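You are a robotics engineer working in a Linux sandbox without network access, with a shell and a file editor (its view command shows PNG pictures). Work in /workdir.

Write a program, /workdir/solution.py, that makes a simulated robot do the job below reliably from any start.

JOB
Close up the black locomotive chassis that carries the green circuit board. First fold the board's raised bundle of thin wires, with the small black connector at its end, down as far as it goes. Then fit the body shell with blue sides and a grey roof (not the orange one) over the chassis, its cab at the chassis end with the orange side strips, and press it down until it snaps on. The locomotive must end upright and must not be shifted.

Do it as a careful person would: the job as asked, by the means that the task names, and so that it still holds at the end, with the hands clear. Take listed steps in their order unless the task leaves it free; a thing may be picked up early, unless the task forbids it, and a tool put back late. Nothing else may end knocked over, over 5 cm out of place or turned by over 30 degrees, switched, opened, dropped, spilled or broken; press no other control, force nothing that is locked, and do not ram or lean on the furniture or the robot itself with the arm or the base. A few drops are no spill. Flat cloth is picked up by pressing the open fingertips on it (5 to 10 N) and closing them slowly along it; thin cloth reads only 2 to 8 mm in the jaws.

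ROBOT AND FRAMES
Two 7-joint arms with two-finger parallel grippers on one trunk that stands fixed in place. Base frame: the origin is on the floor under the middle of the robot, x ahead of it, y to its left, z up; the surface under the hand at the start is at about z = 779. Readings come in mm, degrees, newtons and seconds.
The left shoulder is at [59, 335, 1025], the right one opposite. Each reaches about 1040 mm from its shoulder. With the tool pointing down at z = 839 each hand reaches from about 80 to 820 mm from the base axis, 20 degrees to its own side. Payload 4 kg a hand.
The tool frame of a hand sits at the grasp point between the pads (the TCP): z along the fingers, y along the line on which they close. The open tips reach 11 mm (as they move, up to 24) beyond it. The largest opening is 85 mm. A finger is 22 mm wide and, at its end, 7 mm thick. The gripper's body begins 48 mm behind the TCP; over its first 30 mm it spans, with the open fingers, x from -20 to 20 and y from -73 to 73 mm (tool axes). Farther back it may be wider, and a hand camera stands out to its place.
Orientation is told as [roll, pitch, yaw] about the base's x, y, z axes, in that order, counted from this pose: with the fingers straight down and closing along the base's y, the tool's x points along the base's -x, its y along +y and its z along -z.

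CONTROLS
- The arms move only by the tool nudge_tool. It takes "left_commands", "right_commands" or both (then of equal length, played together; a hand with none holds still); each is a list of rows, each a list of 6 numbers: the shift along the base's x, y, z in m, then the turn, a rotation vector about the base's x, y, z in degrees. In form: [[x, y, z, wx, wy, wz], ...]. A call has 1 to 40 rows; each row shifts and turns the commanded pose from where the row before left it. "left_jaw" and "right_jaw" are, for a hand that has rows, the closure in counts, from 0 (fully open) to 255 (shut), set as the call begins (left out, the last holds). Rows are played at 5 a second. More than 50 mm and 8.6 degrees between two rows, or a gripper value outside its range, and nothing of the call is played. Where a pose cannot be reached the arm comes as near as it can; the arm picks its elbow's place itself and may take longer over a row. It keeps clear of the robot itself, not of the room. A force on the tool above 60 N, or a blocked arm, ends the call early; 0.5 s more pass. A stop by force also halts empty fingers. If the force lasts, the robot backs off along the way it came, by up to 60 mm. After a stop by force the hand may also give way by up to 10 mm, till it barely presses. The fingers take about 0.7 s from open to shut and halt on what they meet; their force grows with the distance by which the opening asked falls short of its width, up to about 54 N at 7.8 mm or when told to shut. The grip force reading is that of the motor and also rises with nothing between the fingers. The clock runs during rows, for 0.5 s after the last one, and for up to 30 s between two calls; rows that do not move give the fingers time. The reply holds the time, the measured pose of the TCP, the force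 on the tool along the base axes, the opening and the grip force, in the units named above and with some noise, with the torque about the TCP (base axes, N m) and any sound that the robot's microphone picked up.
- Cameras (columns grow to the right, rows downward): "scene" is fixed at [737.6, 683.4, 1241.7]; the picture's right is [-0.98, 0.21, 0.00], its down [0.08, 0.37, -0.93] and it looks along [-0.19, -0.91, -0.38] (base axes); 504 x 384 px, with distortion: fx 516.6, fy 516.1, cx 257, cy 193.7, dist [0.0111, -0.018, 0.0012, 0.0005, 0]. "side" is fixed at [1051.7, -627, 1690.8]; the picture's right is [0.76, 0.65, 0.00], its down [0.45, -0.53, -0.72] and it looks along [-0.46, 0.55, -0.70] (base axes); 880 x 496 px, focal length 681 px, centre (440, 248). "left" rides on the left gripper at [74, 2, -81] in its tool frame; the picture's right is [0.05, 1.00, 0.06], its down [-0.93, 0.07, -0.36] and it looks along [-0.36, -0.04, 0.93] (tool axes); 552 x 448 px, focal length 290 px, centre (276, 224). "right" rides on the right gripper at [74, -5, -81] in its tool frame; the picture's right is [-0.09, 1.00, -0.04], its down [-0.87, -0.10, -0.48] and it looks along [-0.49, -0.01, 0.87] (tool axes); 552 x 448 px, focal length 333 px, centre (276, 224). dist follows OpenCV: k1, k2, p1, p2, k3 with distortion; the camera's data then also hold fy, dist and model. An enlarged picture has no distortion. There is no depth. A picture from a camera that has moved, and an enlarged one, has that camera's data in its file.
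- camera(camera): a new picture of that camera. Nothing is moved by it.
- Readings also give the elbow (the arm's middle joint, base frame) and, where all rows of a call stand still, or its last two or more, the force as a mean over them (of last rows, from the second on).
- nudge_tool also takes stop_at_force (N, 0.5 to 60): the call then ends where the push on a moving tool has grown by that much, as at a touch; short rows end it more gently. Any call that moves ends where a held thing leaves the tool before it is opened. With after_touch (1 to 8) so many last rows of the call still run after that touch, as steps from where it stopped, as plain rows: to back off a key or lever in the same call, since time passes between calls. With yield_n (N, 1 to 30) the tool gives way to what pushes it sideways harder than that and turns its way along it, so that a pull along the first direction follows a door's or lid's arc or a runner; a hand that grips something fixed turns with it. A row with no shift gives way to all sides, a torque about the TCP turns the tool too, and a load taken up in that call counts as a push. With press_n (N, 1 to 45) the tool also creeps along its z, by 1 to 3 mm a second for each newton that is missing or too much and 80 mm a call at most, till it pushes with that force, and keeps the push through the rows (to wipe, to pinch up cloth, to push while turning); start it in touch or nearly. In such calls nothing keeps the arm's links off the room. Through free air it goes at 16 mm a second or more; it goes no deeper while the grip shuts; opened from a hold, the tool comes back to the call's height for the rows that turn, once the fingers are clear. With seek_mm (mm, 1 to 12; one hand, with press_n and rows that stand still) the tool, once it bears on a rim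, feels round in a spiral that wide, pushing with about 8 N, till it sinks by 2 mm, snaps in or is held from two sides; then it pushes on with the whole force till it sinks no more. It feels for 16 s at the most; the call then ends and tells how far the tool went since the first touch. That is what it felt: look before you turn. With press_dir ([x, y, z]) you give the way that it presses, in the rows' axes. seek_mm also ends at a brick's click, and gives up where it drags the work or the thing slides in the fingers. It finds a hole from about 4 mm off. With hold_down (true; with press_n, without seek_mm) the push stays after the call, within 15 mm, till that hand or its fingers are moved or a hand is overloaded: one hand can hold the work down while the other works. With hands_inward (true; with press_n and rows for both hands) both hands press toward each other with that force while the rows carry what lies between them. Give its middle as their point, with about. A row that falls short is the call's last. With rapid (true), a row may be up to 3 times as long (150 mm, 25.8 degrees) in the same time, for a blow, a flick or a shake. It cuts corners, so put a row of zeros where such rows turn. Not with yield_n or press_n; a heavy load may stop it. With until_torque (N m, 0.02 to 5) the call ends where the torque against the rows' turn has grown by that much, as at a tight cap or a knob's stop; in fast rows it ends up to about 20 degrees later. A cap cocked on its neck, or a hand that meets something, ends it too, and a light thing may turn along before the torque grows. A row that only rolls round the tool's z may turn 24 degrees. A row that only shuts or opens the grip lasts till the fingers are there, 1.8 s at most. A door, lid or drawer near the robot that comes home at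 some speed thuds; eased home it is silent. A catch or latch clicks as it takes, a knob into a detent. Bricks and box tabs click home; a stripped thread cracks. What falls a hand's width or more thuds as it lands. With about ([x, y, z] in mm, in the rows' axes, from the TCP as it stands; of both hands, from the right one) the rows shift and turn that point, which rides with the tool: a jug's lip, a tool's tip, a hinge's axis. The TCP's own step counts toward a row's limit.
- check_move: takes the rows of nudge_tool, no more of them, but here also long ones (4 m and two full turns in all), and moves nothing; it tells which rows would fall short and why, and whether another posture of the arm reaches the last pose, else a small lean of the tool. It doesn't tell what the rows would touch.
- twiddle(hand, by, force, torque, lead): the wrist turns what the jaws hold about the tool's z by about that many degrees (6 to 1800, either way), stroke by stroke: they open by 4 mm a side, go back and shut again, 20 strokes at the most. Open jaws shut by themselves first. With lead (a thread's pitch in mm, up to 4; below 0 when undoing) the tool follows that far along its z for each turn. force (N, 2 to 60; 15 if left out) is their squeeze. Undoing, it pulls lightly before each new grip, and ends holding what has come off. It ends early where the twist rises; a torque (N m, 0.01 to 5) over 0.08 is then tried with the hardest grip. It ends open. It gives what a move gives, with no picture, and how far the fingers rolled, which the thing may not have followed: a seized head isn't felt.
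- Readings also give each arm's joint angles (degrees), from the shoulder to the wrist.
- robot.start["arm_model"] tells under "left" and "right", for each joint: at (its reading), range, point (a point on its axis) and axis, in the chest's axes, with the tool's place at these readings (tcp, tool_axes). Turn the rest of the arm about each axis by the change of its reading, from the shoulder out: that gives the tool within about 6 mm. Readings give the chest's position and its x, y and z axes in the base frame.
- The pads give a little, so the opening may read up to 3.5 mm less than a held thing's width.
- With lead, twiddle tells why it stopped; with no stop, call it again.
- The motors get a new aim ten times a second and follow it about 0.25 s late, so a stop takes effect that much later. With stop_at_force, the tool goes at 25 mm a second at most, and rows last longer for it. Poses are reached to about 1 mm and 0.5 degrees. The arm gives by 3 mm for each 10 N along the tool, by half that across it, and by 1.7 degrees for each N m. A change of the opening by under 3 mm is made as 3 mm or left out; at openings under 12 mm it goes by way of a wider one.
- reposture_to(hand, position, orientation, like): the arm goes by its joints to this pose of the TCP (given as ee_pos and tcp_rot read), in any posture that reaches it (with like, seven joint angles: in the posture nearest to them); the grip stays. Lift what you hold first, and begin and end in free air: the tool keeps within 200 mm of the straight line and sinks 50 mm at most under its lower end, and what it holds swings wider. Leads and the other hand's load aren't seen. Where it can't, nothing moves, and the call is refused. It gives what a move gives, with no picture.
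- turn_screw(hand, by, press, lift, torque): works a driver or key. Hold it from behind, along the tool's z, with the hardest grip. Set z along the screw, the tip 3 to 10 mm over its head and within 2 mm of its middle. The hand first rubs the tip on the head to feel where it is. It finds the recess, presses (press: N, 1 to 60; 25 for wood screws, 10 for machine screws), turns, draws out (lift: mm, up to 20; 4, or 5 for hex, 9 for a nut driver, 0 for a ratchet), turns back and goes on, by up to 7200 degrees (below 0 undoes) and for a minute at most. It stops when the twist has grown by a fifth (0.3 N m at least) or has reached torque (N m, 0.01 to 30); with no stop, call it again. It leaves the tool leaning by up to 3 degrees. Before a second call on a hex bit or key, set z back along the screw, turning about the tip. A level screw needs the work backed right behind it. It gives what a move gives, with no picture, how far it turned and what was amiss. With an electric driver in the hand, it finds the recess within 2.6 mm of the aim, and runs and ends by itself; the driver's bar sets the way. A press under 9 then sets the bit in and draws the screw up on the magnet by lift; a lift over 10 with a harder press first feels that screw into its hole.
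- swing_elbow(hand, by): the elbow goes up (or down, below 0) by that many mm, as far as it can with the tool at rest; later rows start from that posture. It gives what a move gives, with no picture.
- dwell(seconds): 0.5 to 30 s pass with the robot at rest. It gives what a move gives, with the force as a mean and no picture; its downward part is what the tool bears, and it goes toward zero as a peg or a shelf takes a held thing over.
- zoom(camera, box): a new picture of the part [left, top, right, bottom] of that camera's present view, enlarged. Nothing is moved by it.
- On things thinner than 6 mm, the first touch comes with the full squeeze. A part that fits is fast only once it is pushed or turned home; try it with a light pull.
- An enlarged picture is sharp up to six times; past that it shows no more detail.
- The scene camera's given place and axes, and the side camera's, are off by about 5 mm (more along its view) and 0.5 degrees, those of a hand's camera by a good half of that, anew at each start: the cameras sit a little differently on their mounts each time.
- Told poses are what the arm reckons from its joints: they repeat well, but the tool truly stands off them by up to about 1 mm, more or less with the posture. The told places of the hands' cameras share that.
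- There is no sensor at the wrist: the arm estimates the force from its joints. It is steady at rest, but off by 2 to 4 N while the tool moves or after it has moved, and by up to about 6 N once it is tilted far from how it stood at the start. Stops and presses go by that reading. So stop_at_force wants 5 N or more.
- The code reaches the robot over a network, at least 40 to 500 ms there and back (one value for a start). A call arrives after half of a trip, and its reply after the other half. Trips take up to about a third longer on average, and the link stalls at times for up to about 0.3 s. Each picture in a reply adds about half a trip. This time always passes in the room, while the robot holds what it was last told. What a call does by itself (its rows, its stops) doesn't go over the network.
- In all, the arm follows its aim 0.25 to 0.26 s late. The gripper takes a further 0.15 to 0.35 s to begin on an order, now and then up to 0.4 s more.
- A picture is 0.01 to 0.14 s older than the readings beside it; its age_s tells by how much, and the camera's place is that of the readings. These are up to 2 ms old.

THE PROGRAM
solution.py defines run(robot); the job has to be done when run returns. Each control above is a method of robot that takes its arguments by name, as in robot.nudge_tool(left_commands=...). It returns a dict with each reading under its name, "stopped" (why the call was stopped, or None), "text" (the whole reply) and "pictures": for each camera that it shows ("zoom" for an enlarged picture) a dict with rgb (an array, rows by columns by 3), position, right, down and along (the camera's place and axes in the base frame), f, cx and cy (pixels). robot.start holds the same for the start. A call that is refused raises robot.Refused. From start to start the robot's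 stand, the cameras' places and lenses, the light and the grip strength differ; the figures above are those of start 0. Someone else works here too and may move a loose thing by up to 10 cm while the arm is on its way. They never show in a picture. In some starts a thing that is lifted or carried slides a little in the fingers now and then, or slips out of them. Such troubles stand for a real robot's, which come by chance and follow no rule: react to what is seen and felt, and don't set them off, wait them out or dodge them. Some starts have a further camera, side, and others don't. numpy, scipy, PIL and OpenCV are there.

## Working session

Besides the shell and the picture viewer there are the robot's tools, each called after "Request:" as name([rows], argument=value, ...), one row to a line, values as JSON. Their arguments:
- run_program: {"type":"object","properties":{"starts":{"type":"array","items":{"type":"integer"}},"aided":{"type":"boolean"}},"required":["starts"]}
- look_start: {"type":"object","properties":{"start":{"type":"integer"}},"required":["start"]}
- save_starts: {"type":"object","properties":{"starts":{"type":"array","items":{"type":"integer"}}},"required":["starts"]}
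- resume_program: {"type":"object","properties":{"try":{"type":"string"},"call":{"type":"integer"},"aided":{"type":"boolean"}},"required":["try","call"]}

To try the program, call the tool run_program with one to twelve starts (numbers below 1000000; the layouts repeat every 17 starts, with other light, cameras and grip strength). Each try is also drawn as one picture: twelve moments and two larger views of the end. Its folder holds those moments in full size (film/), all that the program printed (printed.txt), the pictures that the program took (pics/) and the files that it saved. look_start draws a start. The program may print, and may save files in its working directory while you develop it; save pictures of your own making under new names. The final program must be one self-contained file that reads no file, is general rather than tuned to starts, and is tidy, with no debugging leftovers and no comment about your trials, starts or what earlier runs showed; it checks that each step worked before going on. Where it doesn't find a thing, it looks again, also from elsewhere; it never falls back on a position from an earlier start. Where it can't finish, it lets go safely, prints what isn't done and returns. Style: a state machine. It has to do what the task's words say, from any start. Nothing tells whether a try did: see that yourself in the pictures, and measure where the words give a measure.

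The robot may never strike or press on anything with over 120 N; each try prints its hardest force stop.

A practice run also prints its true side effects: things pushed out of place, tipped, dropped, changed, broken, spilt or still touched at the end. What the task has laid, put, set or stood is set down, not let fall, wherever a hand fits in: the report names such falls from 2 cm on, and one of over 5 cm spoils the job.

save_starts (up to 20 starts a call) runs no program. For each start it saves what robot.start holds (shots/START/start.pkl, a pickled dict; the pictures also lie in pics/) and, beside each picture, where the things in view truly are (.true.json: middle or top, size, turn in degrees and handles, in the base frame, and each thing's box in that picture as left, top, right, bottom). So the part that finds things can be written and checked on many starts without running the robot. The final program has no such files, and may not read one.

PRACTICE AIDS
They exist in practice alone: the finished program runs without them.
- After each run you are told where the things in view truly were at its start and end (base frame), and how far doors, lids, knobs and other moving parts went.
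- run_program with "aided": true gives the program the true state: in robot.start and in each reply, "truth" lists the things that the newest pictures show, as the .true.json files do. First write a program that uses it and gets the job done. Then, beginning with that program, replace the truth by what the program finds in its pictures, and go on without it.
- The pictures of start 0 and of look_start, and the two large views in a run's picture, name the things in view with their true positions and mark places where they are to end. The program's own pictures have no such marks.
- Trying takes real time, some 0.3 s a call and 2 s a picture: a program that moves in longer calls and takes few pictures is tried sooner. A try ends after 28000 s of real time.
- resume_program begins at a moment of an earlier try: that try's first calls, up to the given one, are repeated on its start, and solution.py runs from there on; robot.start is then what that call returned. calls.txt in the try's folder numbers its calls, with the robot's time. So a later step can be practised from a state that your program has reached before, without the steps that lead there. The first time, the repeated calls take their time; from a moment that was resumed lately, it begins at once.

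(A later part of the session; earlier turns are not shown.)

View /tmp/check_3000_3005.png

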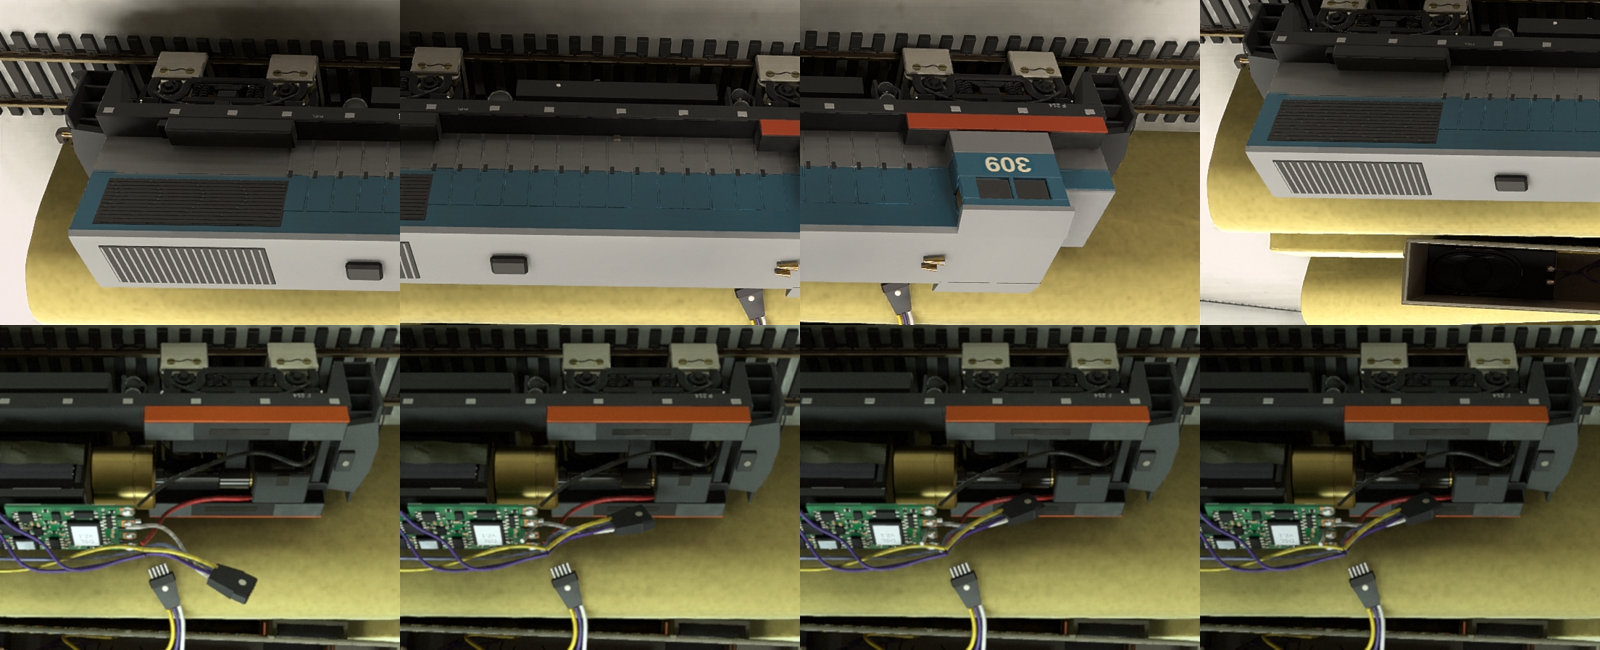

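```bash
cd /workdir && sed -n 1,520p solution.py
```

```text
"""Close up a model locomotive: fold its wire harness, then snap the blue shell on.

Lengths are in mm, angles in degrees, forces in N. Poses are 4 x 4 matrices.
The left hand does the work and its camera does the looking.
"""
from copy import copy
from dataclasses import dataclass
from enum import Enum, auto
from itertools import product

import cv2
import numpy as np
from numpy.linalg import inv, norm
from scipy.optimize import least_squares
from scipy.spatial.transform import Rotation


# ------------------------------------------------------------------ geometry

def shift(x=0.0, y=0.0, z=0.0):
    pose = np.eye(4)
    pose[:3, 3] = x, y, z
    return pose


def turn(x=0.0, y=0.0, z=0.0):
    """A turn by this rotation vector."""
    pose = np.eye(4)
    pose[:3, :3] = Rotation.from_rotvec([x, y, z], degrees=True).as_matrix()
    return pose


def from_twist(twist):
    return shift(*twist[:3]) @ turn(*twist[3:])


def to_twist(pose):
    return np.r_[pose[:3, 3], Rotation.from_matrix(pose[:3, :3]).as_rotvec(degrees=True)]


def apply(pose, points):
    return np.asarray(points, float) @ pose[:3, :3].T + pose[:3, 3]


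def heading(pose):
    return np.degrees(np.arctan2(pose[1, 0], pose[0, 0]))


def grid(counts, step):
    """Points of the xy plane, so many steps to each side of the origin along x and y."""
    y, x = (np.mgrid[-counts[1]:counts[1], -counts[0]:counts[0]] + 0.5) * step
    return np.dstack([x, y, np.zeros(x.shape)])


# -------------------------------------------------------- what the things are

def tones(rgb):
    """Log brightness and two log colour ratios: exposure and cast only offset them."""
    r, g, b = np.moveaxis(np.log(np.asarray(rgb, np.float32) + 20), -1, 0)
    return np.stack([(r + g + b) / 3, 2 * (r - g), 1.5 * (b - (r + g) / 2)], -1)


class Model:
    """A thing as coloured boxes (x0, x1, y0, y1, z0, z1, colour). Details are boxes drawn only
    in close-ups; landmarks (x, y, z, radius) are places distinct enough to measure by."""

    def __init__(self, boxes, background, details=(), landmarks=()):
        self.plain_count = len(boxes)
        boxes = [*boxes, *details]
        self.corners = np.array([box[:6] for box in boxes], float).reshape(-1, 3, 2).transpose(0, 2, 1)
        self.tones = tones([box[6] for box in boxes] + [background])
        self.landmarks = np.array(landmarks, float)

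    def placed(self, pose):
        """The model at a pose that turns it by right angles only."""
        model = copy(self)
        model.corners = apply(pose, self.corners)
        model.landmarks = np.c_[apply(pose, self.landmarks[:, :3]), self.landmarks[:, 3]]
        return model

    def cast(self, eye, points, detailed=True):
        """For the rays from eye through points: the first box hit (-1 for none), and how
        far along the ray, the point itself being at 1."""
        rays = np.float32(points - eye).reshape(-1, 3).T.copy()
        inverse = 1 / np.where(rays == 0, np.float32(1e-9), rays)
        first = np.full(rays.shape[1], -1)
        nearest = np.full(rays.shape[1], np.inf, np.float32)
        for index, corners in enumerate(self.corners if detailed else self.corners[:self.plain_count]):
            a, b = np.float32(corners - eye)[:, :, None] * inverse
            enter, leave = np.minimum(a, b).max(0), np.maximum(a, b).min(0)
            hit = (enter <= leave) & (leave > 0) & (enter < nearest)
            first[hit], nearest[hit] = index, enter[hit]
        return first.reshape(points.shape[:-1]), nearest.reshape(points.shape[:-1])


def both_sides(x0, x1, y0, y1, *rest):
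    return [(x0, x1, y0, y1, *rest), (x0, x1, -y1, -y0, *rest)]


BLACK, SOOT, GREY, LIGHT_GREY, WHITE = ((level,) * 3 for level in (22, 38, 65, 110, 160))
RED, ORANGE, YELLOW, BRASS = (120, 40, 40), (150, 72, 38), (150, 140, 50), (85, 70, 42)
GREEN, BLUE, LIGHT_BLUE, PURPLE = (70, 100, 80), (30, 62, 80), (55, 100, 128), (65, 42, 100)

# The chassis's origin is where the middle of the shell's rim seats; x points to the cab end.
SILL_MARKS = (-89.95, -73.0, -58.2, -44.15, -27.85, -13.8, 4.9, 21.05, 36.4, 53.75, 71.3, 88.8)
COUPLER_SCREWS = (-95.35, 95.35)
CHASSIS = Model(
    [(-92.5, 92.5, -18, 18, -5.1, 0, SOOT),                     # deck
     (-101, 101, -16, 16, -5.1, -0.5, SOOT),                    # end platforms
     (-100, 100, -16, 16, -20, -5.1, BLACK),                    # pilots, trucks and tank
     (-80, 80, -8.5, 8.5, 0, 10, BLACK),                        # drive
     (-33.5, -18.5, -7.5, 7.5, 2, 14, BRASS),                   # flywheels
     (24.5, 39.5, -7.5, 7.5, 2, 14, BRASS),
     (-18, 24, -8, 8, 10, 23, BLACK),                           # motor
     (-35, 38, -8.5, 8.5, 23.5, 24.9, GREEN),                   # circuit board
     (21.2, 29.8, -5.65, 4.15, 24.9, 26.4, SOOT),               # chip and its label
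     (22.2, 28.8, -4.65, 3.15, 26.4, 26.5, WHITE),
     *both_sides(-74.5, -42.5, 12, 17.5, 0, 4.4, SOOT),         # boxes on the walkway
     *both_sides(40.7, 91.7, 11.8, 17.9, 0, 5.2, SOOT),         # cab base and its strips
     *both_sides(40.7, 91.7, 17.9, 18.1, 0, 5.2, ORANGE)],
    background=(75, 73, 62),
    details=[(-72, -37, 6.3, 7.7, 10, 11.4, RED),               # pickup leads
             (42, 68, -4.7, -3.3, 10, 11.4, RED),
             *((x - 0.7, x + 0.7, -0.7, 0.7, 1.4, 1.5, WHITE) for x in COUPLER_SCREWS),
             *((x - 1.15, x + 1.15, 18, 18.07, -3.05, -1.15, WHITE) for x in SILL_MARKS)],
    landmarks=[*((x, 18.07, -2.1, 1.9) for x in SILL_MARKS),
               *((x, 18.1, 2.6, 3.5) for x in (40.7, 91.7)),
               *((x, 0, 1.5, 1.7) for x in COUPLER_SCREWS),
               (25.5, -0.75, 26.5, 4.8)])


def shell_model(skirt, side, roof):
    """The shell in these colours. Its origin is the middle of its rim; x points to the cab end."""
    slats = np.linspace(-84.8, -46.6, 20)
    return Model(
        [(-92, 92, -11.4, 11.4, 0, 13, skirt),
         (-92, 78, -11.4, 11.4, 13, 32.3, side),                # hood
         (-92, 78, -11.4, 11.4, 32.3, 34, roof),
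         (78, 92, -11.4, 11.4, 13, 19.5, side),                 # nose
         (78, 92, -11.4, 11.4, 19.5, 20.5, roof),
         (51, 77.5, -17.3, 17.3, 5.7, 13, skirt),               # cab
         (51, 77.5, -17.3, 17.3, 13, 30, side),
         (51, 77.5, -17.3, 17.3, 30, 32, roof),
         (-26.35, -17.35, -3, 3, 34, 35.4, SOOT),               # exhaust
         (-91, 91, -10.4, 10.4, -0.1, 0, BLACK),                # open underside
         *both_sides(-86.5, -41.3, 11.4, 11.7, 15.1, 29.7, SOOT),   # grilles
         (-85.5, -45.6, -7.45, 7.45, 34, 34.1, np.multiply(roof, 0.6))],
        background=(140, 140, 140),
        details=[(-85.5, -45.6, -7.45, 7.45, 34.1, 34.2, np.multiply(roof, 0.35)),
                 *((x - 0.25, x + 0.25, -7.3, 7.3, 34.2, 34.3, roof) for x in slats)],
        landmarks=[*((x, y, 34.2, 2.6) for x in (-84.8, -46.6) for y in (-7.45, 7.45)),
                   *((x, y, z, 1.9) for x in (-86.5, -41.3) for y in (-11.2, 11.2) for z in (15.1, 29.7)),
                   (-21.85, 0, 35.4, 6.5)])


SHELL = shell_model(GREY, BLUE, LIGHT_GREY)
SHELL_MIDDLE = shift(z=17)
HOOD_WIDTH, ROOF_HEIGHT = 22.8, 34
RIM_ENDS = ((-92, 0, 0), (92, 0, 0))


class Lie:
    """A way the shell may lie after a fall: rolled onto a side, or onto its roof.
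    The model's origin is on the bench."""

    def __init__(self, roll):
        on_side = abs(roll) == 90
        self.roll = roll
        self.width = ROOF_HEIGHT if on_side else HOOD_WIDTH
        self.pitch = turn(y=-2.3 if on_side else 0)             # the wide cab props its end up
        self.pose = shift(z=15.2 if on_side else 18) @ turn(x=roll) @ inv(SHELL_MIDDLE)
        self.on_edge = shift(z=6.5 if on_side else 33) @ turn(x=roll - 50 * np.sign(roll))
        self.model = (shell_model(LIGHT_GREY, LIGHT_BLUE, GREY) if on_side else SHELL).placed(self.pose)


LIES = {roll: Lie(roll) for roll in (90, -90, 180)}

# The harness as seen from the side. Its origin is its hinge; x points to the connector.
HARNESS = Model(
    [(6, 19, -0.1, 0.1, -1.3, 0, PURPLE),
     (8, 20, -0.1, 0.2, -2.8, -1.6, YELLOW),
     (19, 30, -0.1, 0.1, -3.3, 4.5, BLACK),
     (26.4, 28, 0, 0.2, -1.2, 0.4, LIGHT_GREY)],
    background=SOOT)
HINGE = shift(40, -2, 30)
FOLDED_SLOPE = 36.2                     # how far below level the harness points at its stop
DECK_HEIGHT = 37.3                      # of the chassis's origin above the bench


# -------------------------------------------------------------------- vision

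# Standard errors; those of a pose are along, then about, its x, y and z.
LANDMARK_ERROR = 0.07
MOUNT_ERROR = np.array([3, 3, 3, 0.3, 0.3, 0.3])
ARM_ERROR = np.array([0.2, 0.2, 0.2, 0.05, 0.05, 0.05])


class Picture:
    """One picture. It is read at points given in its camera's frame."""

    def __init__(self, data):
        self.blurred = {0: tones(data["rgb"])}
        self.size = np.array(self.blurred[0].shape[1::-1])
        self.focal = data["f"]
        self.centre = np.array([data["cx"], data["cy"]]) - 0.5
        self.camera = shift(*data["position"])
        axes = np.column_stack([data["right"], data["down"], data["along"]])
        self.camera[:3, :3] = Rotation.from_matrix(axes).as_matrix()

    def project(self, points):
        return self.centre + self.focal * points[..., :2] / np.maximum(points[..., 2:], 1)

    def shows(self, point, radius):
        pixel, margin = self.project(point), radius * self.focal / max(point[2], 1)
        return bool(np.all((pixel > margin) & (pixel < self.size - 1 - margin)))

    def sample(self, points, step):
        """The tones at a grid of points that lie step apart."""
        blur = int(0.5 * step * self.focal / max(points[..., 2].mean(), 50))
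        if blur not in self.blurred:
            self.blurred[blur] = cv2.GaussianBlur(self.blurred[0], (0, 0), blur)
        pixels = np.float32(np.clip(self.project(points), -1, self.size))
        return cv2.remap(self.blurred[blur], pixels, None, cv2.INTER_LINEAR, borderMode=cv2.BORDER_REPLICATE)


def peak_of(scores):
    """The best score and its place, in steps from the middle, finer than a step."""
    scores = np.where(abs(scores) <= 1, scores, 0)
    row, column = np.add(np.unravel_index(scores[1:-1, 1:-1].argmax(), np.subtract(scores.shape, 2)), 1)
    lines = np.array([scores[row, column - 1:column + 2], scores[row - 1:row + 2, column]])
    fraction = (lines[:, 2] - lines[:, 0]) / np.maximum(lines @ [-2, 4, -2], 1e-6)
    return scores[row, column], [column, row] + np.clip(fraction, -0.5, 0.5) - len(scores) // 2


def match(picture, model, pose, plane, size, reach, step):
    """Draw the model at pose onto a patch of a plane (both in the camera's frame), and slide
    the drawing over the picture. Gives the best likeness and the shift that has it.
    Of the background, only a narrow border round the model is compared."""
    slack = int(np.ceil(reach / step)) + 1
    points = apply(plane, grid([round(half / step) + slack for half in size], step))
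    to_model = inv(pose)
    boxes, _ = model.cast(to_model[:3, 3], apply(to_model, points[slack:-slack, slack:-slack]), step < 1)
    mask = cv2.dilate(np.uint8(boxes >= 0), np.ones((3, 3)), iterations=int(np.ceil(6 / step)))
    seen, drawn = (cv2.GaussianBlur(image, (0, 0), 0.8)
                   for image in (picture.sample(points, step), model.tones[boxes]))
    likeness, place = peak_of(cv2.matchTemplate(seen, drawn, cv2.TM_CCOEFF_NORMED, mask=mask))
    return likeness, plane[:3, :2] @ place * step


def match_whole(picture, model, pose, tilt, reach, step):
    """Slide the whole model in a plane tilted about its length. Gives the likeness and the pose."""
    plane = pose @ shift(z=12) @ turn(x=tilt)
    likeness, slide = match(picture, model, pose, plane, (120, 50), reach, step)
    return likeness, shift(*slide) @ pose


def ranked(matches):
    return sorted(matches, key=lambda found: -found[0])


def align(picture, model, pose, reach):
    """Better a rough pose in place, distance and heading. Gives the likeness and the pose."""
    eye = inv(pose)[:3, 3]
    tilt = np.degrees(np.arctan2(-eye[1], eye[2]))
    away = pose[:3, 3] / norm(pose[:3, 3])
    for span in (1, 0.7, 0.4, 0.2):
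        trials = (shift(*away * depth * span) @ pose @ turn(z=spin * span)
                  for depth in (-10, 0, 10) for spin in (-4, 0, 4))
        likeness, pose = ranked(match_whole(picture, model, trial, tilt, reach, 1.2) for trial in trials)[0]
        reach = 6
    return likeness, pose


def search(picture, model, level):
    """The likeliest poses of a model that stands anywhere on a level plane, the best first."""
    found = []
    for spot in grid((6, 6), 130).reshape(-1, 3):
        place = level @ shift(*spot)
        if picture.shows(place[:3, 3], 0) and norm(place[:3, 3]) < 650:
            found += ranked(match_whole(picture, model, place @ turn(z=spin), 0, 85, 3.5)
                            for spin in range(0, 360, 9))[:1]
    return ranked(ranked(align(picture, model, pose @ turn(z=spin), 20) for spin in (0, 180))[0]
                  for _, pose in ranked(found)[:5])


@dataclass
class Sighting:
    """A thing's pose in the frame of a camera, with where that camera was said to be."""
    camera: np.ndarray
    pose: np.ndarray
    covariance: np.ndarray
    landmarks: int


def find_landmarks(pictures, model, pose, reach):
    """The landmarks seen within reach of where the pose has them, and the rays to them."""
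    eye = inv(pose)[:3, 3]
    points, rays = [], []
    for *point, radius in model.landmarks[model.cast(eye, model.landmarks[:, :3])[1] > 0.99]:
        place = apply(pose, point)
        showing = [picture for picture in pictures if picture.shows(place, radius + 0.5)]
        if showing:
            sharpest = max(showing, key=lambda picture: picture.focal)
            likeness, slide = match(sharpest, model, pose, shift(*place), (radius, radius), reach,
                                    max(0.12, reach / 20))
            if likeness > 0.5:
                points.append(point)
                rays.append((place + slide) / place[2])
    return np.reshape(points, (-1, 3)), np.reshape(rays, (-1, 3))


def measure(pictures, model, guess, doubt, reaches=(4, 1.2, 0.8)):
    """Fit a pose to the landmarks in pictures taken from one place.
    doubt tells how far the guess may be off, along and about the model's axes."""
    twist = np.zeros(6)
    for reach in reaches:
        points, rays = find_landmarks(pictures, model, guess @ from_twist(twist), reach)

        def misses(trial):
            places = apply(guess @ from_twist(trial), points)
            return (places - rays * places[:, 2:])[:, :2].ravel() / LANDMARK_ERROR

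        for tolerance in np.geomspace(reach, 0.2, 8) / LANDMARK_ERROR:
            miss = misses(twist)
            slopes = np.column_stack([(misses(twist + 0.01 * axis) - miss) / 0.01 for axis in np.eye(6)])
            trust = 1 / (1 + (norm(miss.reshape(-1, 2), axis=1) / tolerance) ** 2) ** 2
            weighted = slopes.T * trust.repeat(2)
            covariance = inv(weighted @ slopes + np.diag(1 / np.square(doubt)))
            twist -= covariance @ (weighted @ miss + twist / np.square(doubt))
    return Sighting(pictures[0].camera, guess @ from_twist(twist), covariance, int(np.sum(trust > 0.03)))


def levelled(pose):
    return shift(*pose[:3, 3]) @ turn(z=heading(pose))


def calibrate(sightings):
    """From sightings of one level thing: how the camera truly sits against its told place,
    where the thing is, and the worst disagreement, in standard errors."""
    rough = levelled(sightings[-1].camera @ sightings[-1].pose)
    weights = [inv(np.linalg.cholesky(seen.covariance + np.diag(ARM_ERROR ** 2))) for seen in sightings]

    def unpack(values):
        return from_twist(values[:6]), rough @ shift(*values[6:9]) @ turn(z=values[9])

    def misfits(values):
        correction, thing = unpack(values)
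        return np.ravel([values[:6] / MOUNT_ERROR,
                         *(weight @ to_twist(inv(seen.camera @ correction @ seen.pose) @ thing)
                           for seen, weight in zip(sightings, weights))])

    fit = least_squares(misfits, np.zeros(10))
    return *unpack(fit.x), abs(fit.fun).max()


def harness_slope(picture, hinge):
    """How far below level the harness points, given its hinge in the camera's frame."""
    def likeness(slope):
        pose = hinge @ turn(y=slope)
        return match(picture, HARNESS, pose, pose @ shift(18) @ turn(x=90), (12, 5), 0, 0.2)[0]

    return max(np.arange(-65, 50, 0.5), key=likeness)


# ----------------------------------------------------------------- the robot

WIDE, OPEN, AJAR, SHUT = 57, 48, 35, 0          # jaw openings
SQUEEZE = 3                                     # by which a grip falls short of the thing's width
FAST, CARRY, SLOW, CREEP = 40, 20, 5, 2.5       # mm a row
TOUCH = 6                                       # force that ends a guarded move


class Hand:
    def __init__(self, robot, side):
        self.robot, self.side, self.reply = robot, side, robot.start
        self.aim = self.pose
        self.sounds = ""

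    @property
    def pose(self):
        """At the TCP, with z toward the wrist and y along the line on which the jaws close."""
        roll, pitch, yaw = self.reply[self.side + "_tcp_rot"]
        return shift(*self.reply[self.side + "_ee_pos"]) @ turn(z=yaw) @ turn(y=pitch) @ turn(x=roll)

    @property
    def force(self):
        return np.array(self.reply[self.side + "_force"])

    def plan(self, target, step):
        """The rows to target, and where they truly end: the robot takes them to a tenth of
        a mm and of a degree, so each row makes up for the rounding of the one before."""
        travel, angle = target[:3, 3] - self.aim[:3, 3], to_twist(target @ inv(self.aim))[3:]
        count = max(1, int(np.ceil(max(norm(travel), 5 * norm(angle)) / step)))
        rows, end = [], self.aim
        for left in range(count, 0, -1):
            row = np.round(np.r_[target[:3, 3] - end[:3, 3], to_twist(target @ inv(end))[3:]] / left, 1)
            end = shift(*end[:3, 3] + row[:3]) @ turn(*row[3:]) @ shift(*-end[:3, 3]) @ end
            rows.append(np.r_[row[:3] / 1000, row[3:]].tolist())
        return rows, end

    def reaches(self, target):
        reply = self.robot.check_move(**{self.side + "_commands": self.plan(target, 3 * FAST)[0]})
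        return "fall short" not in reply["text"]

    def move(self, target, step=FAST, jaw=None, rest=0, **options):
        """Go straight to target and stay for rest rows. Tells whether nothing cut that short."""
        rows, end = self.plan(target, step)
        if jaw is not None:
            options[self.side + "_jaw"] = round(255 - 3 * jaw)
        return self.play(rows + [[0.0] * 6] * rest, end, **options)

    def play(self, rows, end, **options):
        for first in range(0, len(rows), 40):
            self.reply = self.robot.nudge_tool(**{self.side + "_commands": rows[first:first + 40]}, **options)
            self.sounds += str(self.reply.get("heard", ""))
            if "on the row's line" in self.reply["text"]:
                way = end[:3, 3] - self.aim[:3, 3]
                self.aim = shift(*way * ((self.pose - end)[:3, 3] @ way) / max(way @ way, 0.01)) @ end
                return False
            if self.reply["stopped"] or "out of reach" in self.reply["text"]:
                print(f"A move of the {self.side} hand ended early:", self.reply["stopped"] or "out of reach")
                self.aim = self.pose
                return False
        self.aim = end
        return True

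    def travel(self, target, step=FAST, jaw=None):
        """Go to target and come to rest; nearer the trunk where the straight way is out of reach."""
        if not self.reaches(target):
            for waypoint in (self.aim, target):
                self.move(shift(x=-100) @ waypoint, step)
        return self.move(target, step, jaw, rest=2)

    def take_posture(self, position, yaw, joints):
        """Point straight down at position, with the arm near these joint angles."""
        target = shift(*position) @ turn(z=yaw)
        try:
            self.reply = self.robot.reposture_to(hand=self.side, position=position,
                                                 orientation=[0, 0, yaw], like=joints)
        except self.robot.Refused:
            self.move(shift(*position - self.aim[:3, 3]) @ self.aim)
            return False
        self.aim = self.pose if self.reply["stopped"] else target
        return not self.reply["stopped"]

    def set_jaw(self, opening):
        self.move(self.aim, jaw=opening, rest=6)

    def holds(self, width):
        opening, squeeze = self.reply[self.side + "_width"], self.reply[self.side + "_finger_force"]
        return abs(opening - width) < 3.5 and squeeze > 4

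    def grip(self, width):
        self.set_jaw(width - SQUEEZE)
        return self.holds(width)

    def rise_to(self, height, step=CARRY):
        return self.aim[2, 3] > height - 1 or self.move(shift(z=height - self.aim[2, 3]) @ self.aim, step)

    def settle(self, target):
        """Reach target with an exact heading. Every turn ends a little off and a very small
        one isn't made at all, so swing out and back till the heading is good."""
        free = self.move(target, SLOW)
        for swing in (0.8, -1, 1.2, -1.4) * 2:
            miss = to_twist(self.pose @ inv(target))[3:]
            if not free or abs(miss[2]) < 0.12 and norm(miss) < 0.4:
                break
            free = self.play([[0, 0, 0, 0, 0, swing], [0, 0, 0, 0, 0, -swing]], self.aim)
        return free

    def feel_toward(self, target, force=TOUCH):
        """Creep to target's place without turning. Tells whether nothing was in the way."""
        return self.move(shift(*(target - self.aim)[:3, 3]) @ self.aim, CREEP, stop_at_force=force)


class Push:
    """A downward push that a hand builds up in steps, on what lies just under its fingertips."""

    STEP, MOST_GIVE = 3, 29

    def __init__(self, hand, gap):
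        self.hand, self.line, self.free_force = hand, hand.pose, hand.force
        hand.feel_toward(shift(z=-gap - 2) @ hand.aim)

    @property
    def force(self):
        return (self.hand.force - self.free_force)[2]

    def harder(self):
        """Tells whether it could. The arm gives sideways too, which is steered against."""
        give, drift = (self.hand.aim - self.hand.pose)[:3, 3], (self.hand.pose - self.line)[:2, 3]
        steer = give[:2] * self.STEP / max(-give[2], 6) - 0.7 * drift
        return (norm(give) < self.MOST_GIVE and norm(drift) < 3
                and self.hand.move(shift(*steer, -self.STEP) @ self.hand.aim, rest=1))

    def ease(self, share):
        give = (self.hand.aim - self.hand.pose)[:3, 3]
        self.hand.move(shift(*-share * give) @ self.hand.aim, SLOW)


class Eye:
    """The camera on a hand. It takes and gives poses in the base frame."""

    GAZE = np.radians(18)       # from the fingers' direction to the middle of the view they leave free

    def __init__(self, robot, hand):
        self.robot, self.hand = robot, hand
        self.lens = self.picture()
        self.told_mount = inv(hand.pose) @ self.lens.camera
        self.correction = np.eye(4)

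    def viewpoint(self, target, distance, aside=0.0):
        """The hand's pose, turned like target, that has target's origin in free view."""
        line = np.array([distance * np.sin(self.GAZE), -aside, -distance * np.cos(self.GAZE)])
        return target @ shift(*-line - (self.told_mount @ self.correction)[:3, 3])

    def picture(self):
        return Picture(self.robot.camera(camera=self.hand.side)["pictures"][self.hand.side])

    def zoom(self, point, radius):
```

```bash
cd /workdir && sed -n 521,1030p solution.py
```

```text
        """A picture of what lies within radius of a point."""
        point = apply(inv(self.hand.pose @ self.told_mount @ self.correction), point)
        share = 2 * radius * self.lens.focal / max(point[2], 1) / self.lens.size.min()
        half = np.clip(share, 1 / 6, 1) * self.lens.size / 2
        middle = np.clip(self.lens.project(point), half, self.lens.size - half)
        box = np.r_[middle - half, middle + half].round().astype(int).tolist()
        return Picture(self.robot.zoom(camera=self.hand.side, box=box)["pictures"]["zoom"])

    def close_ups(self, pose, spots):
        return [self.zoom(apply(pose, spot[:3]), spot[3]) for spot in spots]

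    def place_of(self, view):
        return view.camera @ self.correction

    def pose_of(self, sighting):
        return self.place_of(sighting) @ sighting.pose

    def candidates(self, model, height):
        """Where in the present view the model may stand at this height, the likeliest first."""
        picture = self.picture()
        camera = self.place_of(picture)
        poses = []
        for likeness, pose in search(picture, model, inv(camera) @ shift(*camera[:2, 3], height)):
            if likeness > 0.4 and all(norm(to_twist(inv(pose) @ other)) > 25 for other in poses):
                poses.append(pose)
        return [camera @ pose for pose in poses[:3]]

    def align(self, model, rough):
        picture = self.zoom(rough[:3, 3], 130)
        camera = self.place_of(picture)
        return camera @ align(picture, model, inv(camera) @ rough, 20)[1]

    def identify(self, lies, rough):
        """Of the lies, the one most like the thing near rough: its likeness, its pose and itself."""
        picture = self.zoom(rough[:3, 3], 150)
        camera = self.place_of(picture)
        likeness, pose, lie = ranked((*align(picture, lie.model, inv(camera) @ rough @ turn(z=spin), 35), lie)
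                                     for lie in lies for spin in (0, 180))[0]
        return likeness, camera @ pose, lie

    def measure(self, pictures, model, guess, doubt):
        return measure(pictures, model, inv(self.place_of(pictures[0])) @ guess, doubt)

    def onto_level(self, pose, height):
        """The pose moved along the line of sight to a known height."""
        line = pose[:3, 3] - (self.hand.pose @ self.told_mount @ self.correction)[:3, 3]
        return shift(*line * (height - pose[2, 3]) / line[2]) @ pose


# ------------------------------------------------------------------- the job

BENCH_HEIGHT = 779                      # nominal, for the first search only
WORK_AREA = (700, 50)
SEARCH_OFFSETS = ((0, 0), (-130, 0), (130, 0), (0, 220), (0, -220), (-200, 220), (-200, -220), (0, 440))

# Position, yaw and joint angles from which each wrist can make the turns that the job needs.
LEFT_POSTURE = ([470, 200, 1100], 20, [-10, 20, -30, 80, 10, 85, 130])
RIGHT_POSTURE = ([330, -420, 1100], -165, [-45, 10, -30, 95, 0, 80, 30])

# Close-ups (x, y, z, radius) in a thing's own frame.
CHASSIS_SPOTS = [(x, 10, 8, 42) for x in (-66, 0, 66)]
HARNESS_SPOTS = [(55, 5, 15, 42)]
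SHELL_SPOTS = [(-54, 0, 28, 46)]
HELD_SHELL_SPOTS = [(-52, 0, 34, 44)]
FALLEN_SHELL_SPOTS = [(-54, 0, 20, 52)]

# How far a guessed pose may be off.
ROUGHLY_KNOWN = (10, 10, 10, 0.7, 0.7, 5)
STANDING = (5, 5, 1.5, 0.1, 0.1, 3)
LYING = (5, 5, 1.5, 5, 1, 3)
BETWEEN_PADS = (10, 2, 10, 0.1, 10, 1)
OVER_CHASSIS = (2, 0.3, 3, 0.1, 0.1, 0.1)

FROM_THE_SIDE = turn(z=-90) @ turn(y=-30)       # the hand against the chassis, to look and to fold
FINGERTIP = shift(-4, 0, -24)                   # the spot on the shut fingers that folds the harness
FINGER_EDGE = shift(11, 0, -24)                 # their lowest edge when the wrist leans
CONNECTOR_EDGE = (19, 0, 4.5)                   # where the harness is pushed
GRIP_POINT = shift(-6, 0, 33)                   # on the shell
LEANS = (25, 32, 39, 45, 50)                    # of the wrist toward the cab; more lean reaches farther
TRUCK_OFFSET = 64                               # from the middle; the roof is pressed over each truck
PRESS_LIMIT = 54
MOST_SAG, MOST_SWING = 8, 10                    # of the shell in the fingers, before it is gripped anew
TURNING_ROOM, FINGER_ROOM = 50, 62              # from the chassis's middle, to level or to grip the shell

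# Heights of the shell's rim above its seat.
CARRY_HEIGHT, HOVER_HEIGHT, PAST_BOARD_HEIGHT, ON_CLIPS_HEIGHT = 42, 34, 12, 3.5
# The rim clears the circuit board, then the walkways, by about half a mm. These are the
# sideways shifts (and turns) to try in order while it lands on them.
BOARD_OFFSETS = ((0.55, 0), (0.8, 0), (0.2, 0), (1.2, 0), (0.55, 0.3), (0.55, -0.3), (-0.3, 0))
WALKWAY_OFFSETS = (0.15, -0.2, 0.5, -0.6, 0.9)


class State(Enum):
    GET_READY = auto()
    FIND_CHASSIS = auto()
    SURVEY_CHASSIS = auto()
    CHECK_HARNESS = auto()
    FOLD_HARNESS = auto()
    FIND_SHELL = auto()
    DRAW_SHELL_CLEAR = auto()
    STAND_SHELL_UP = auto()
    PICK_SHELL = auto()
    SIGHT_SEAT = auto()
    LOWER_SHELL = auto()
    SEAT_SHELL = auto()
    CHECK_FIT = auto()
    PRESS_SHELL = auto()
    WITHDRAW = auto()
    DONE = auto()


class Job:
    """Each state is the method of its name, which gives the next state."""

    # How often a state may be entered before the job is given up.
    VISITS = {State.FIND_SHELL: 50, State.STAND_SHELL_UP: 25, State.PICK_SHELL: 25,
              State.SIGHT_SEAT: 30, State.LOWER_SHELL: 20}
    USUAL_VISITS = 8

    def __init__(self, robot):
        self.robot = robot
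        self.hand, self.other_hand = Hand(robot, "left"), Hand(robot, "right")
        self.eye = Eye(robot, self.hand)
        self.visits = dict.fromkeys(State, 0)
        self.sightings = []
        self.chassis = None             # poses in the base frame, as last seen
        self.shell = None
        self.bench_spot = None          # where the shell was first found
        self.lie = None                 # of the shell, when it has fallen over
        self.lean = None
        self.held = None                # the shell in the hand, as last seen
        self.slope = None               # of the harness, as last seen
        self.push_slope = None          # where the last push on it was aimed
        self.resisted_pushes = 0
        self.folded = False
        self.fitted = False

    def run(self):
        state = State.GET_READY
        while state is not State.DONE:
            self.visits[state] += 1
            if self.visits[state] > self.VISITS.get(state, self.USUAL_VISITS):
                state = State.WITHDRAW
            try:
                state = getattr(self, state.name.lower())()
            except self.robot.Refused as refusal:
                print("The robot refused a call:", refusal)
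                state = State.DONE if state is State.WITHDRAW else State.WITHDRAW
        if not self.folded:
            print("Not done: the wire bundle is not folded down.")
        if not self.fitted:
            print("Not done: the blue shell is not snapped onto the chassis.")

    # ---- looking

    def overlook(self, x, y, z):
        view = self.eye.viewpoint(shift(x, y, z) @ turn(y=-15), 420)
        return self.hand.reaches(view) and self.hand.move(view, jaw=SHUT, rest=2)

    def scan(self, models, middle, height):
        """Look over the bench, from middle outward, and yield which model may stand where."""
        for offset in SEARCH_OFFSETS:
            if self.overlook(*np.add(middle, offset), height):
                for model in models:
                    for rough in self.eye.candidates(model, height):
                        yield model, rough

    def look(self, model, guess, spots, doubt):
        return self.eye.measure(self.eye.close_ups(guess, spots), model, guess, doubt)

    def side_view(self, swing=0):
        return self.eye.viewpoint(self.chassis @ shift(z=10) @ turn(y=swing) @ FROM_THE_SIDE, 205)

    def top_view(self):
        """Beside the chassis, with the hand turned as it will be for the fit."""
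        distance = 175 / np.cos(np.radians(self.lean) - Eye.GAZE)
        return self.eye.viewpoint(self.chassis @ shift(z=10) @ turn(y=self.lean), distance, aside=85)

    def on_bench(self, pose):
        return self.eye.onto_level(pose, self.bench_height)

    def update_chassis(self, pictures, landmarks):
        seen = self.eye.measure(pictures, CHASSIS, self.chassis, STANDING)
        if seen.landmarks >= landmarks:
            self.chassis = levelled(self.eye.pose_of(seen))
        return seen.landmarks >= landmarks

    def update_shell(self, guess):
        seen = self.look(SHELL, guess, SHELL_SPOTS, STANDING)
        if seen.landmarks >= 5:
            self.shell = levelled(self.eye.pose_of(seen))
        return seen.landmarks >= 5

    def update_fallen_shell(self, rough):
        """Look squarely at what may be the fallen shell, and see how it lies."""
        if not self.overlook(*rough[:3, 3]):
            return False
        likeness, guess, lie = self.eye.identify(LIES.values(), rough)
        seen = self.look(lie.model, self.on_bench(guess) @ lie.pitch, FALLEN_SHELL_SPOTS, LYING)
        if likeness < 0.6 or seen.landmarks < 3:
            return False
        self.lie, self.shell = lie, self.on_bench(self.eye.pose_of(seen))
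        return True

    def update_held(self):
        """See how the shell sits in the fingers, where it may have slid or swung."""
        if not self.hand.holds(HOOD_WIDTH):
            return False
        guess = self.hand.pose @ self.held
        pictures = self.eye.close_ups(guess, HELD_SHELL_SPOTS)
        for swing in (0, -8, 8, -16, 16):
            for slide in (0, -6, 6, -12, 12):
                trial = guess @ GRIP_POINT @ turn(y=swing) @ shift(slide) @ inv(GRIP_POINT)
                seen = self.eye.measure(pictures, SHELL, trial, BETWEEN_PADS)
                if seen.landmarks >= 5:
                    self.held = inv(self.hand.pose) @ self.eye.pose_of(seen)
                    return True
                if len(pictures) == 1:
                    pictures.append(self.eye.zoom(apply(guess, HELD_SHELL_SPOTS[0][:3]), 75))
        return False

    def grip_is_good(self):
        if not self.update_held():
            return False
        slide = to_twist(inv(GRIP_POINT) @ self.grasp @ self.held @ GRIP_POINT)
        return slide[2] > -MOST_SAG and abs(slide[4]) < MOST_SWING

    # ---- handling

    @property
    def grasp(self):
        """The hand on the shell, as planned."""
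        return GRIP_POINT @ turn(y=self.lean)

    def seat(self, height=0.0, aside=0.0, spin=0.0):
        """The hand's pose that has the held shell this far off its seat."""
        return self.chassis @ shift(0, aside, height) @ turn(z=spin) @ inv(self.held)

    def off_track(self, pose):
        """How far a pose lies from the chassis's centre line, toward the robot."""
        return (inv(self.chassis) @ pose)[1, 3]

    def rim_height(self):
        return (inv(self.chassis) @ self.hand.pose @ self.held)[2, 3]

    @property
    def snapped(self):
        return "snap" in self.hand.sounds + self.other_hand.sounds

    @property
    def bench_height(self):
        return self.chassis[2, 3] - DECK_HEIGHT

    @property
    def clear_height(self):
        """At which the hand, and the shell as it hangs there, pass over the chassis."""
        hang = GRIP_POINT[2, 3]
        if self.held is not None:
            hang = self.hand.pose[2, 3] - apply(self.hand.pose @ self.held, RIM_ENDS)[:, 2].min()
        return self.chassis[2, 3] + CARRY_HEIGHT + hang

    def rise_clear(self, step=CARRY):
        return self.hand.rise_to(self.clear_height, step)

    def leave_track(self):
        """Go up, then sideways without turning, to where the shell can't sweep the chassis."""
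        missing = TURNING_ROOM - self.off_track(self.hand.aim)
        return self.rise_clear() and (
            missing < 5 or self.hand.move(shift(*missing * self.chassis[:3, 1]) @ self.hand.aim, CARRY))

    def take_hold(self):
        """Come down round the shell and grip it, provided it stays where it was seen."""
        if not (self.hand.travel(shift(z=70) @ self.shell @ self.grasp, jaw=OPEN)
                and self.update_shell(self.shell)):
            return False
        expected = self.shell
        if not (self.hand.move(shift(z=35) @ expected @ self.grasp, CARRY)
                and self.hand.move(expected @ self.grasp, SLOW, rest=1, stop_at_force=TOUCH + 2)
                and self.update_shell(expected) and norm(to_twist(inv(expected) @ self.shell)) < 4):
            return False
        self.held = inv(self.grasp)
        return self.hand.grip(HOOD_WIDTH)

    def let_go(self):
        if self.held is not None:
            self.hand.set_jaw(AJAR)
            self.held = None
        self.rise_clear()

    def put_back(self):
        """Stand the shell, if it is still held, where it was found."""
        if self.hand.holds(HOOD_WIDTH):
            place = self.bench_spot @ inv(self.held)
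            self.leave_track()
            if self.hand.move(shift(z=self.hand.aim[2, 3] - place[2, 3]) @ place, CARRY):
                self.hand.move(place, SLOW, stop_at_force=TOUCH)
        self.let_go()
        return State.FIND_SHELL

    # ---- states

    def get_ready(self):
        ready = [self.other_hand.take_posture(*RIGHT_POSTURE), self.hand.take_posture(*LEFT_POSTURE)]
        return State.FIND_CHASSIS if all(ready) else State.GET_READY

    def find_chassis(self):
        for _, rough in self.scan([CHASSIS], WORK_AREA, BENCH_HEIGHT + DECK_HEIGHT):
            seen = self.look(CHASSIS, self.eye.align(CHASSIS, rough), CHASSIS_SPOTS, ROUGHLY_KNOWN)
            if seen.landmarks >= 10:
                self.sightings = [seen]
                self.chassis = levelled(self.eye.pose_of(seen))
                return State.SURVEY_CHASSIS
        return State.WITHDRAW

    def survey_chassis(self):
        """See the chassis from three directions, which also tells how the camera sits."""
        with_margin = shift(x=12, z=CARRY_HEIGHT) @ self.chassis @ GRIP_POINT
        self.lean = next((lean for lean in LEANS if self.hand.reaches(with_margin @ turn(y=lean))), LEANS[-1])
        for view in (self.side_view(), self.side_view(swing=35), self.top_view()):
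            self.hand.travel(view)
            pictures = self.eye.close_ups(self.chassis, CHASSIS_SPOTS)
            seen = self.eye.measure(pictures, CHASSIS, self.chassis, ROUGHLY_KNOWN)
            if seen.landmarks < 9:
                seen = self.eye.measure(pictures, CHASSIS, self.eye.align(CHASSIS, self.chassis), ROUGHLY_KNOWN)
            self.sightings.append(seen)
            correction, chassis, disagreement = calibrate(self.sightings)
            if seen.landmarks < 9 or disagreement > 6:
                self.rise_clear()
                return State.FIND_CHASSIS
            self.eye.correction, self.chassis = correction, chassis
        return State.CHECK_HARNESS

    def check_harness(self):
        self.hand.travel(self.eye.viewpoint(self.chassis @ shift(50, 0, 15) @ FROM_THE_SIDE, 170), jaw=SHUT)
        pictures = self.eye.close_ups(self.chassis, HARNESS_SPOTS)
        if not self.update_chassis(pictures, 6):
            return State.FIND_CHASSIS
        hinge = inv(self.eye.place_of(pictures[0])) @ self.chassis @ HINGE
        self.slope = harness_slope(pictures[0], hinge)
        goes_no_farther = self.resisted_pushes >= 2 or self.visits[State.FOLD_HARNESS] >= 4
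        self.folded = FOLDED_SLOPE - self.slope <= (6 if self.folded or goes_no_farther else 2)
        return State.FIND_SHELL if self.folded else State.FOLD_HARNESS

    def fold_harness(self):
        """Push the connector down along its arc with the shut fingertips. The first push
        stops short, and the later ones add what was seen to be missing."""
        def on_connector(slope):
            edge = apply(HINGE @ turn(y=slope), CONNECTOR_EDGE)
            return self.chassis @ shift(*edge - (1.5, 0, 0)) @ FROM_THE_SIDE @ inv(FINGERTIP)

        if self.push_slope is None:
            aim = FOLDED_SLOPE - 8
        else:
            aim = self.push_slope + min(FOLDED_SLOPE - self.slope, 12)
        self.hand.move(shift(z=20) @ on_connector(self.slope), CARRY)
        slopes = [*np.arange(self.slope - 10, aim - 15, 30), aim]
        if all(self.hand.feel_toward(on_connector(slope), force=10) for slope in slopes):
            self.push_slope = aim
        else:
            self.resisted_pushes += 1
        self.hand.move(shift(z=30) @ self.hand.aim, CARRY)
        return State.CHECK_HARNESS

    def find_shell(self):
        """It may stand anywhere, or have fallen over near where it was."""
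        self.rise_clear()
        middle = self.chassis[:2, 3] - (180, 0) if self.shell is None else self.shell[:2, 3]
        for model, rough in self.scan([SHELL, LIES[90].model, LIES[180].model], middle, self.bench_height):
            if model is SHELL:
                found = self.update_shell(self.on_bench(self.eye.align(SHELL, rough)))
            else:
                found = (norm(rough[:2, 3] - middle) < 250 and self.off_track(rough) > 20
                         and self.update_fallen_shell(self.on_bench(rough)))
            if found and 0 < self.off_track(self.shell) < FINGER_ROOM:
                return State.DRAW_SHELL_CLEAR
            if found:
                self.bench_spot = levelled(self.shell) if self.bench_spot is None else self.bench_spot
                return State.PICK_SHELL if model is SHELL else State.STAND_SHELL_UP
        return State.WITHDRAW

    def draw_shell_clear(self):
        """Make room for a grip: slide the shell away from the chassis under the shut fingertips.
        They bear on its trailing edge, so that it doesn't roll."""
        away, distance = self.chassis[:3, 1], FINGER_ROOM + 14 - self.off_track(self.shell)
        edge = shift(*-10 * away) @ levelled(self.shell) @ shift(z=ROOF_HEIGHT)
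        on_edge = edge @ turn(y=self.lean) @ inv(FINGER_EDGE)
        if (self.hand.travel(shift(z=60) @ on_edge, jaw=SHUT)
                and self.hand.move(shift(z=12) @ on_edge, SLOW, stop_at_force=TOUCH + 2)
                and not self.hand.feel_toward(shift(z=-14) @ on_edge)):
            self.hand.move(shift(z=-2) @ self.hand.aim, CREEP)
            self.hand.move(shift(*distance * away) @ self.hand.aim, SLOW)
        return State.FIND_SHELL

    def stand_shell_up(self):
        """Roll the fallen shell a quarter turn toward upright: grip it and lean it on an edge,
        then loosen the jaws and draw back level, so that the upper finger tips it on."""
        lie = self.lie
        for spin, lean in product((0, 30), (0, 20, 36)):
            grasp = SHELL_MIDDLE @ turn(x=-lie.roll) @ shift(11, 0, -1.5) @ turn(y=lean) @ inv(FINGER_EDGE)
            lying = self.shell @ lie.pose @ grasp
            on_edge, drawn_back = (self.bench_spot @ turn(z=spin) @ offset @ lie.on_edge @ grasp
                                   for offset in (shift(), shift(0, 38 * np.sign(lie.roll), 5)))
            if self.hand.reaches(shift(z=70) @ lying) and self.hand.reaches(drawn_back):
                break
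        if (self.hand.travel(shift(z=70) @ lying, jaw=WIDE)
                and self.hand.move(shift(z=30) @ lying, CARRY)
                and self.hand.move(lying, SLOW, stop_at_force=TOUCH + 2)):
            way = (shift(z=15) @ lying, shift(z=12) @ on_edge, on_edge)
            if self.hand.grip(lie.width) and all(self.hand.move(target, 2 * SLOW) for target in way):
                self.hand.set_jaw(lie.width + 4.7)
                self.hand.move(drawn_back, SLOW)
            self.hand.set_jaw(lie.width + 14)
        return State.FIND_SHELL

    def pick_shell(self):
        if self.take_hold() and self.rise_clear():
            return State.SIGHT_SEAT
        return self.put_back()

    def sight_seat(self):
        if not (self.leave_track() and self.hand.move(self.top_view(), CARRY, rest=2) and self.grip_is_good()):
            return self.put_back()
        if not self.update_chassis(self.eye.close_ups(self.chassis, CHASSIS_SPOTS), 8):
            self.put_back()
            return State.FIND_CHASSIS
        if not (self.hand.move(self.seat(CARRY_HEIGHT, TURNING_ROOM), CARRY, rest=1) and self.grip_is_good()):
            return self.put_back()
        return State.LOWER_SHELL

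    def lower_shell(self):
        """Line the shell up and feel it down over the circuit board."""
        attempt = self.visits[State.LOWER_SHELL]
        offset = BOARD_OFFSETS[(attempt - 1) % len(BOARD_OFFSETS)]
        if not (self.hand.move(self.seat(CARRY_HEIGHT, *offset), CARRY, rest=1) and self.grip_is_good()
                and self.hand.settle(self.seat(HOVER_HEIGHT, *offset))):
            return self.put_back()
        self.hand.feel_toward(self.seat(PAST_BOARD_HEIGHT, *offset))
        if self.rim_height() < PAST_BOARD_HEIGHT + 4:
            return State.SEAT_SHELL
        self.update_held()
        self.rise_clear(SLOW)
        return State.LOWER_SHELL if attempt % 2 else State.SIGHT_SEAT

    def seat_shell(self):
        """Feel the shell down between the walkways until it rests on its clips."""
        for aside in WALKWAY_OFFSETS:
            self.hand.feel_toward(self.seat(PAST_BOARD_HEIGHT - 2, aside))
            self.hand.feel_toward(self.seat(-0.5, aside))
            if not self.update_held() or self.snapped or self.rim_height() < ON_CLIPS_HEIGHT:
                self.hand.move(shift(z=(self.seat() - self.hand.aim)[2, 3]) @ self.hand.aim, CREEP)
                self.let_go()
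                return State.CHECK_FIT
            self.hand.move(self.seat(PAST_BOARD_HEIGHT, aside), SLOW)
        self.rise_clear(SLOW)
        return State.SIGHT_SEAT

    def check_fit(self):
        """See from the side how high the shell stands on the chassis."""
        for swing in (0, 20):
            self.hand.travel(self.side_view(swing), jaw=SHUT)
            pictures = self.eye.close_ups(self.chassis, CHASSIS_SPOTS + SHELL_SPOTS)
            chassis = self.eye.measure(pictures, CHASSIS, self.chassis, STANDING)
            shell = self.eye.measure(pictures, SHELL, self.eye.pose_of(chassis) @ shift(z=2), OVER_CHASSIS)
            if chassis.landmarks >= 8 and shell.landmarks >= 4:
                break
        else:
            return State.WITHDRAW if self.snapped else State.FIND_SHELL
        self.chassis, self.shell = (levelled(self.eye.pose_of(seen)) for seen in (chassis, shell))
        gap = (inv(chassis.pose) @ shell.pose)[2, 3]
        self.fitted = gap < (1.5 if self.snapped else 0.3 if self.visits[State.PRESS_SHELL] else -1)
        if self.fitted:
            return State.WITHDRAW
        return State.PRESS_SHELL if gap < 2.5 else State.PICK_SHELL

    def press_shell(self):
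        """Press both ends of the roof, one with each hand, until the snap."""
        hands = (self.hand, self.other_hand)
        edges = (shift(TRUCK_OFFSET) @ turn(y=self.lean), shift(-TRUCK_OFFSET) @ turn(z=90) @ turn(y=30))
        for hand, edge in zip(hands, edges):
            on_roof = self.chassis @ shift(z=ROOF_HEIGHT) @ edge @ inv(FINGER_EDGE)
            if not (hand.travel(shift(z=40) @ on_roof, jaw=SHUT)
                    and hand.move(shift(z=10) @ on_roof, SLOW, rest=2, stop_at_force=TOUCH + 4)):
                break
        else:
            pushes = [Push(hand, gap=10) for hand in hands]
            for _ in range(30):
                if self.snapped or sum(push.force for push in pushes) > PRESS_LIMIT:
                    break
                if not any(push.harder() for push in sorted(pushes, key=lambda push: push.force)):
                    break
            for share in (0.5, 1):
                for push in pushes:
                    push.ease(share)
        for hand in hands:
            hand.move(shift(z=30) @ hand.aim, SLOW)
        self.other_hand.move(shift(*RIGHT_POSTURE[0]) @ turn(z=RIGHT_POSTURE[1]))
        return State.CHECK_FIT

    def withdraw(self):
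        if self.held is not None:
            self.put_back()
        if self.chassis is not None:
            for hand, (position, yaw, _) in ((self.other_hand, RIGHT_POSTURE), (self.hand, LEFT_POSTURE)):
                hand.rise_to(self.clear_height)
                hand.move(shift(*position) @ turn(z=yaw))
        return State.DONE


def run(robot):
    Job(robot).run()
```

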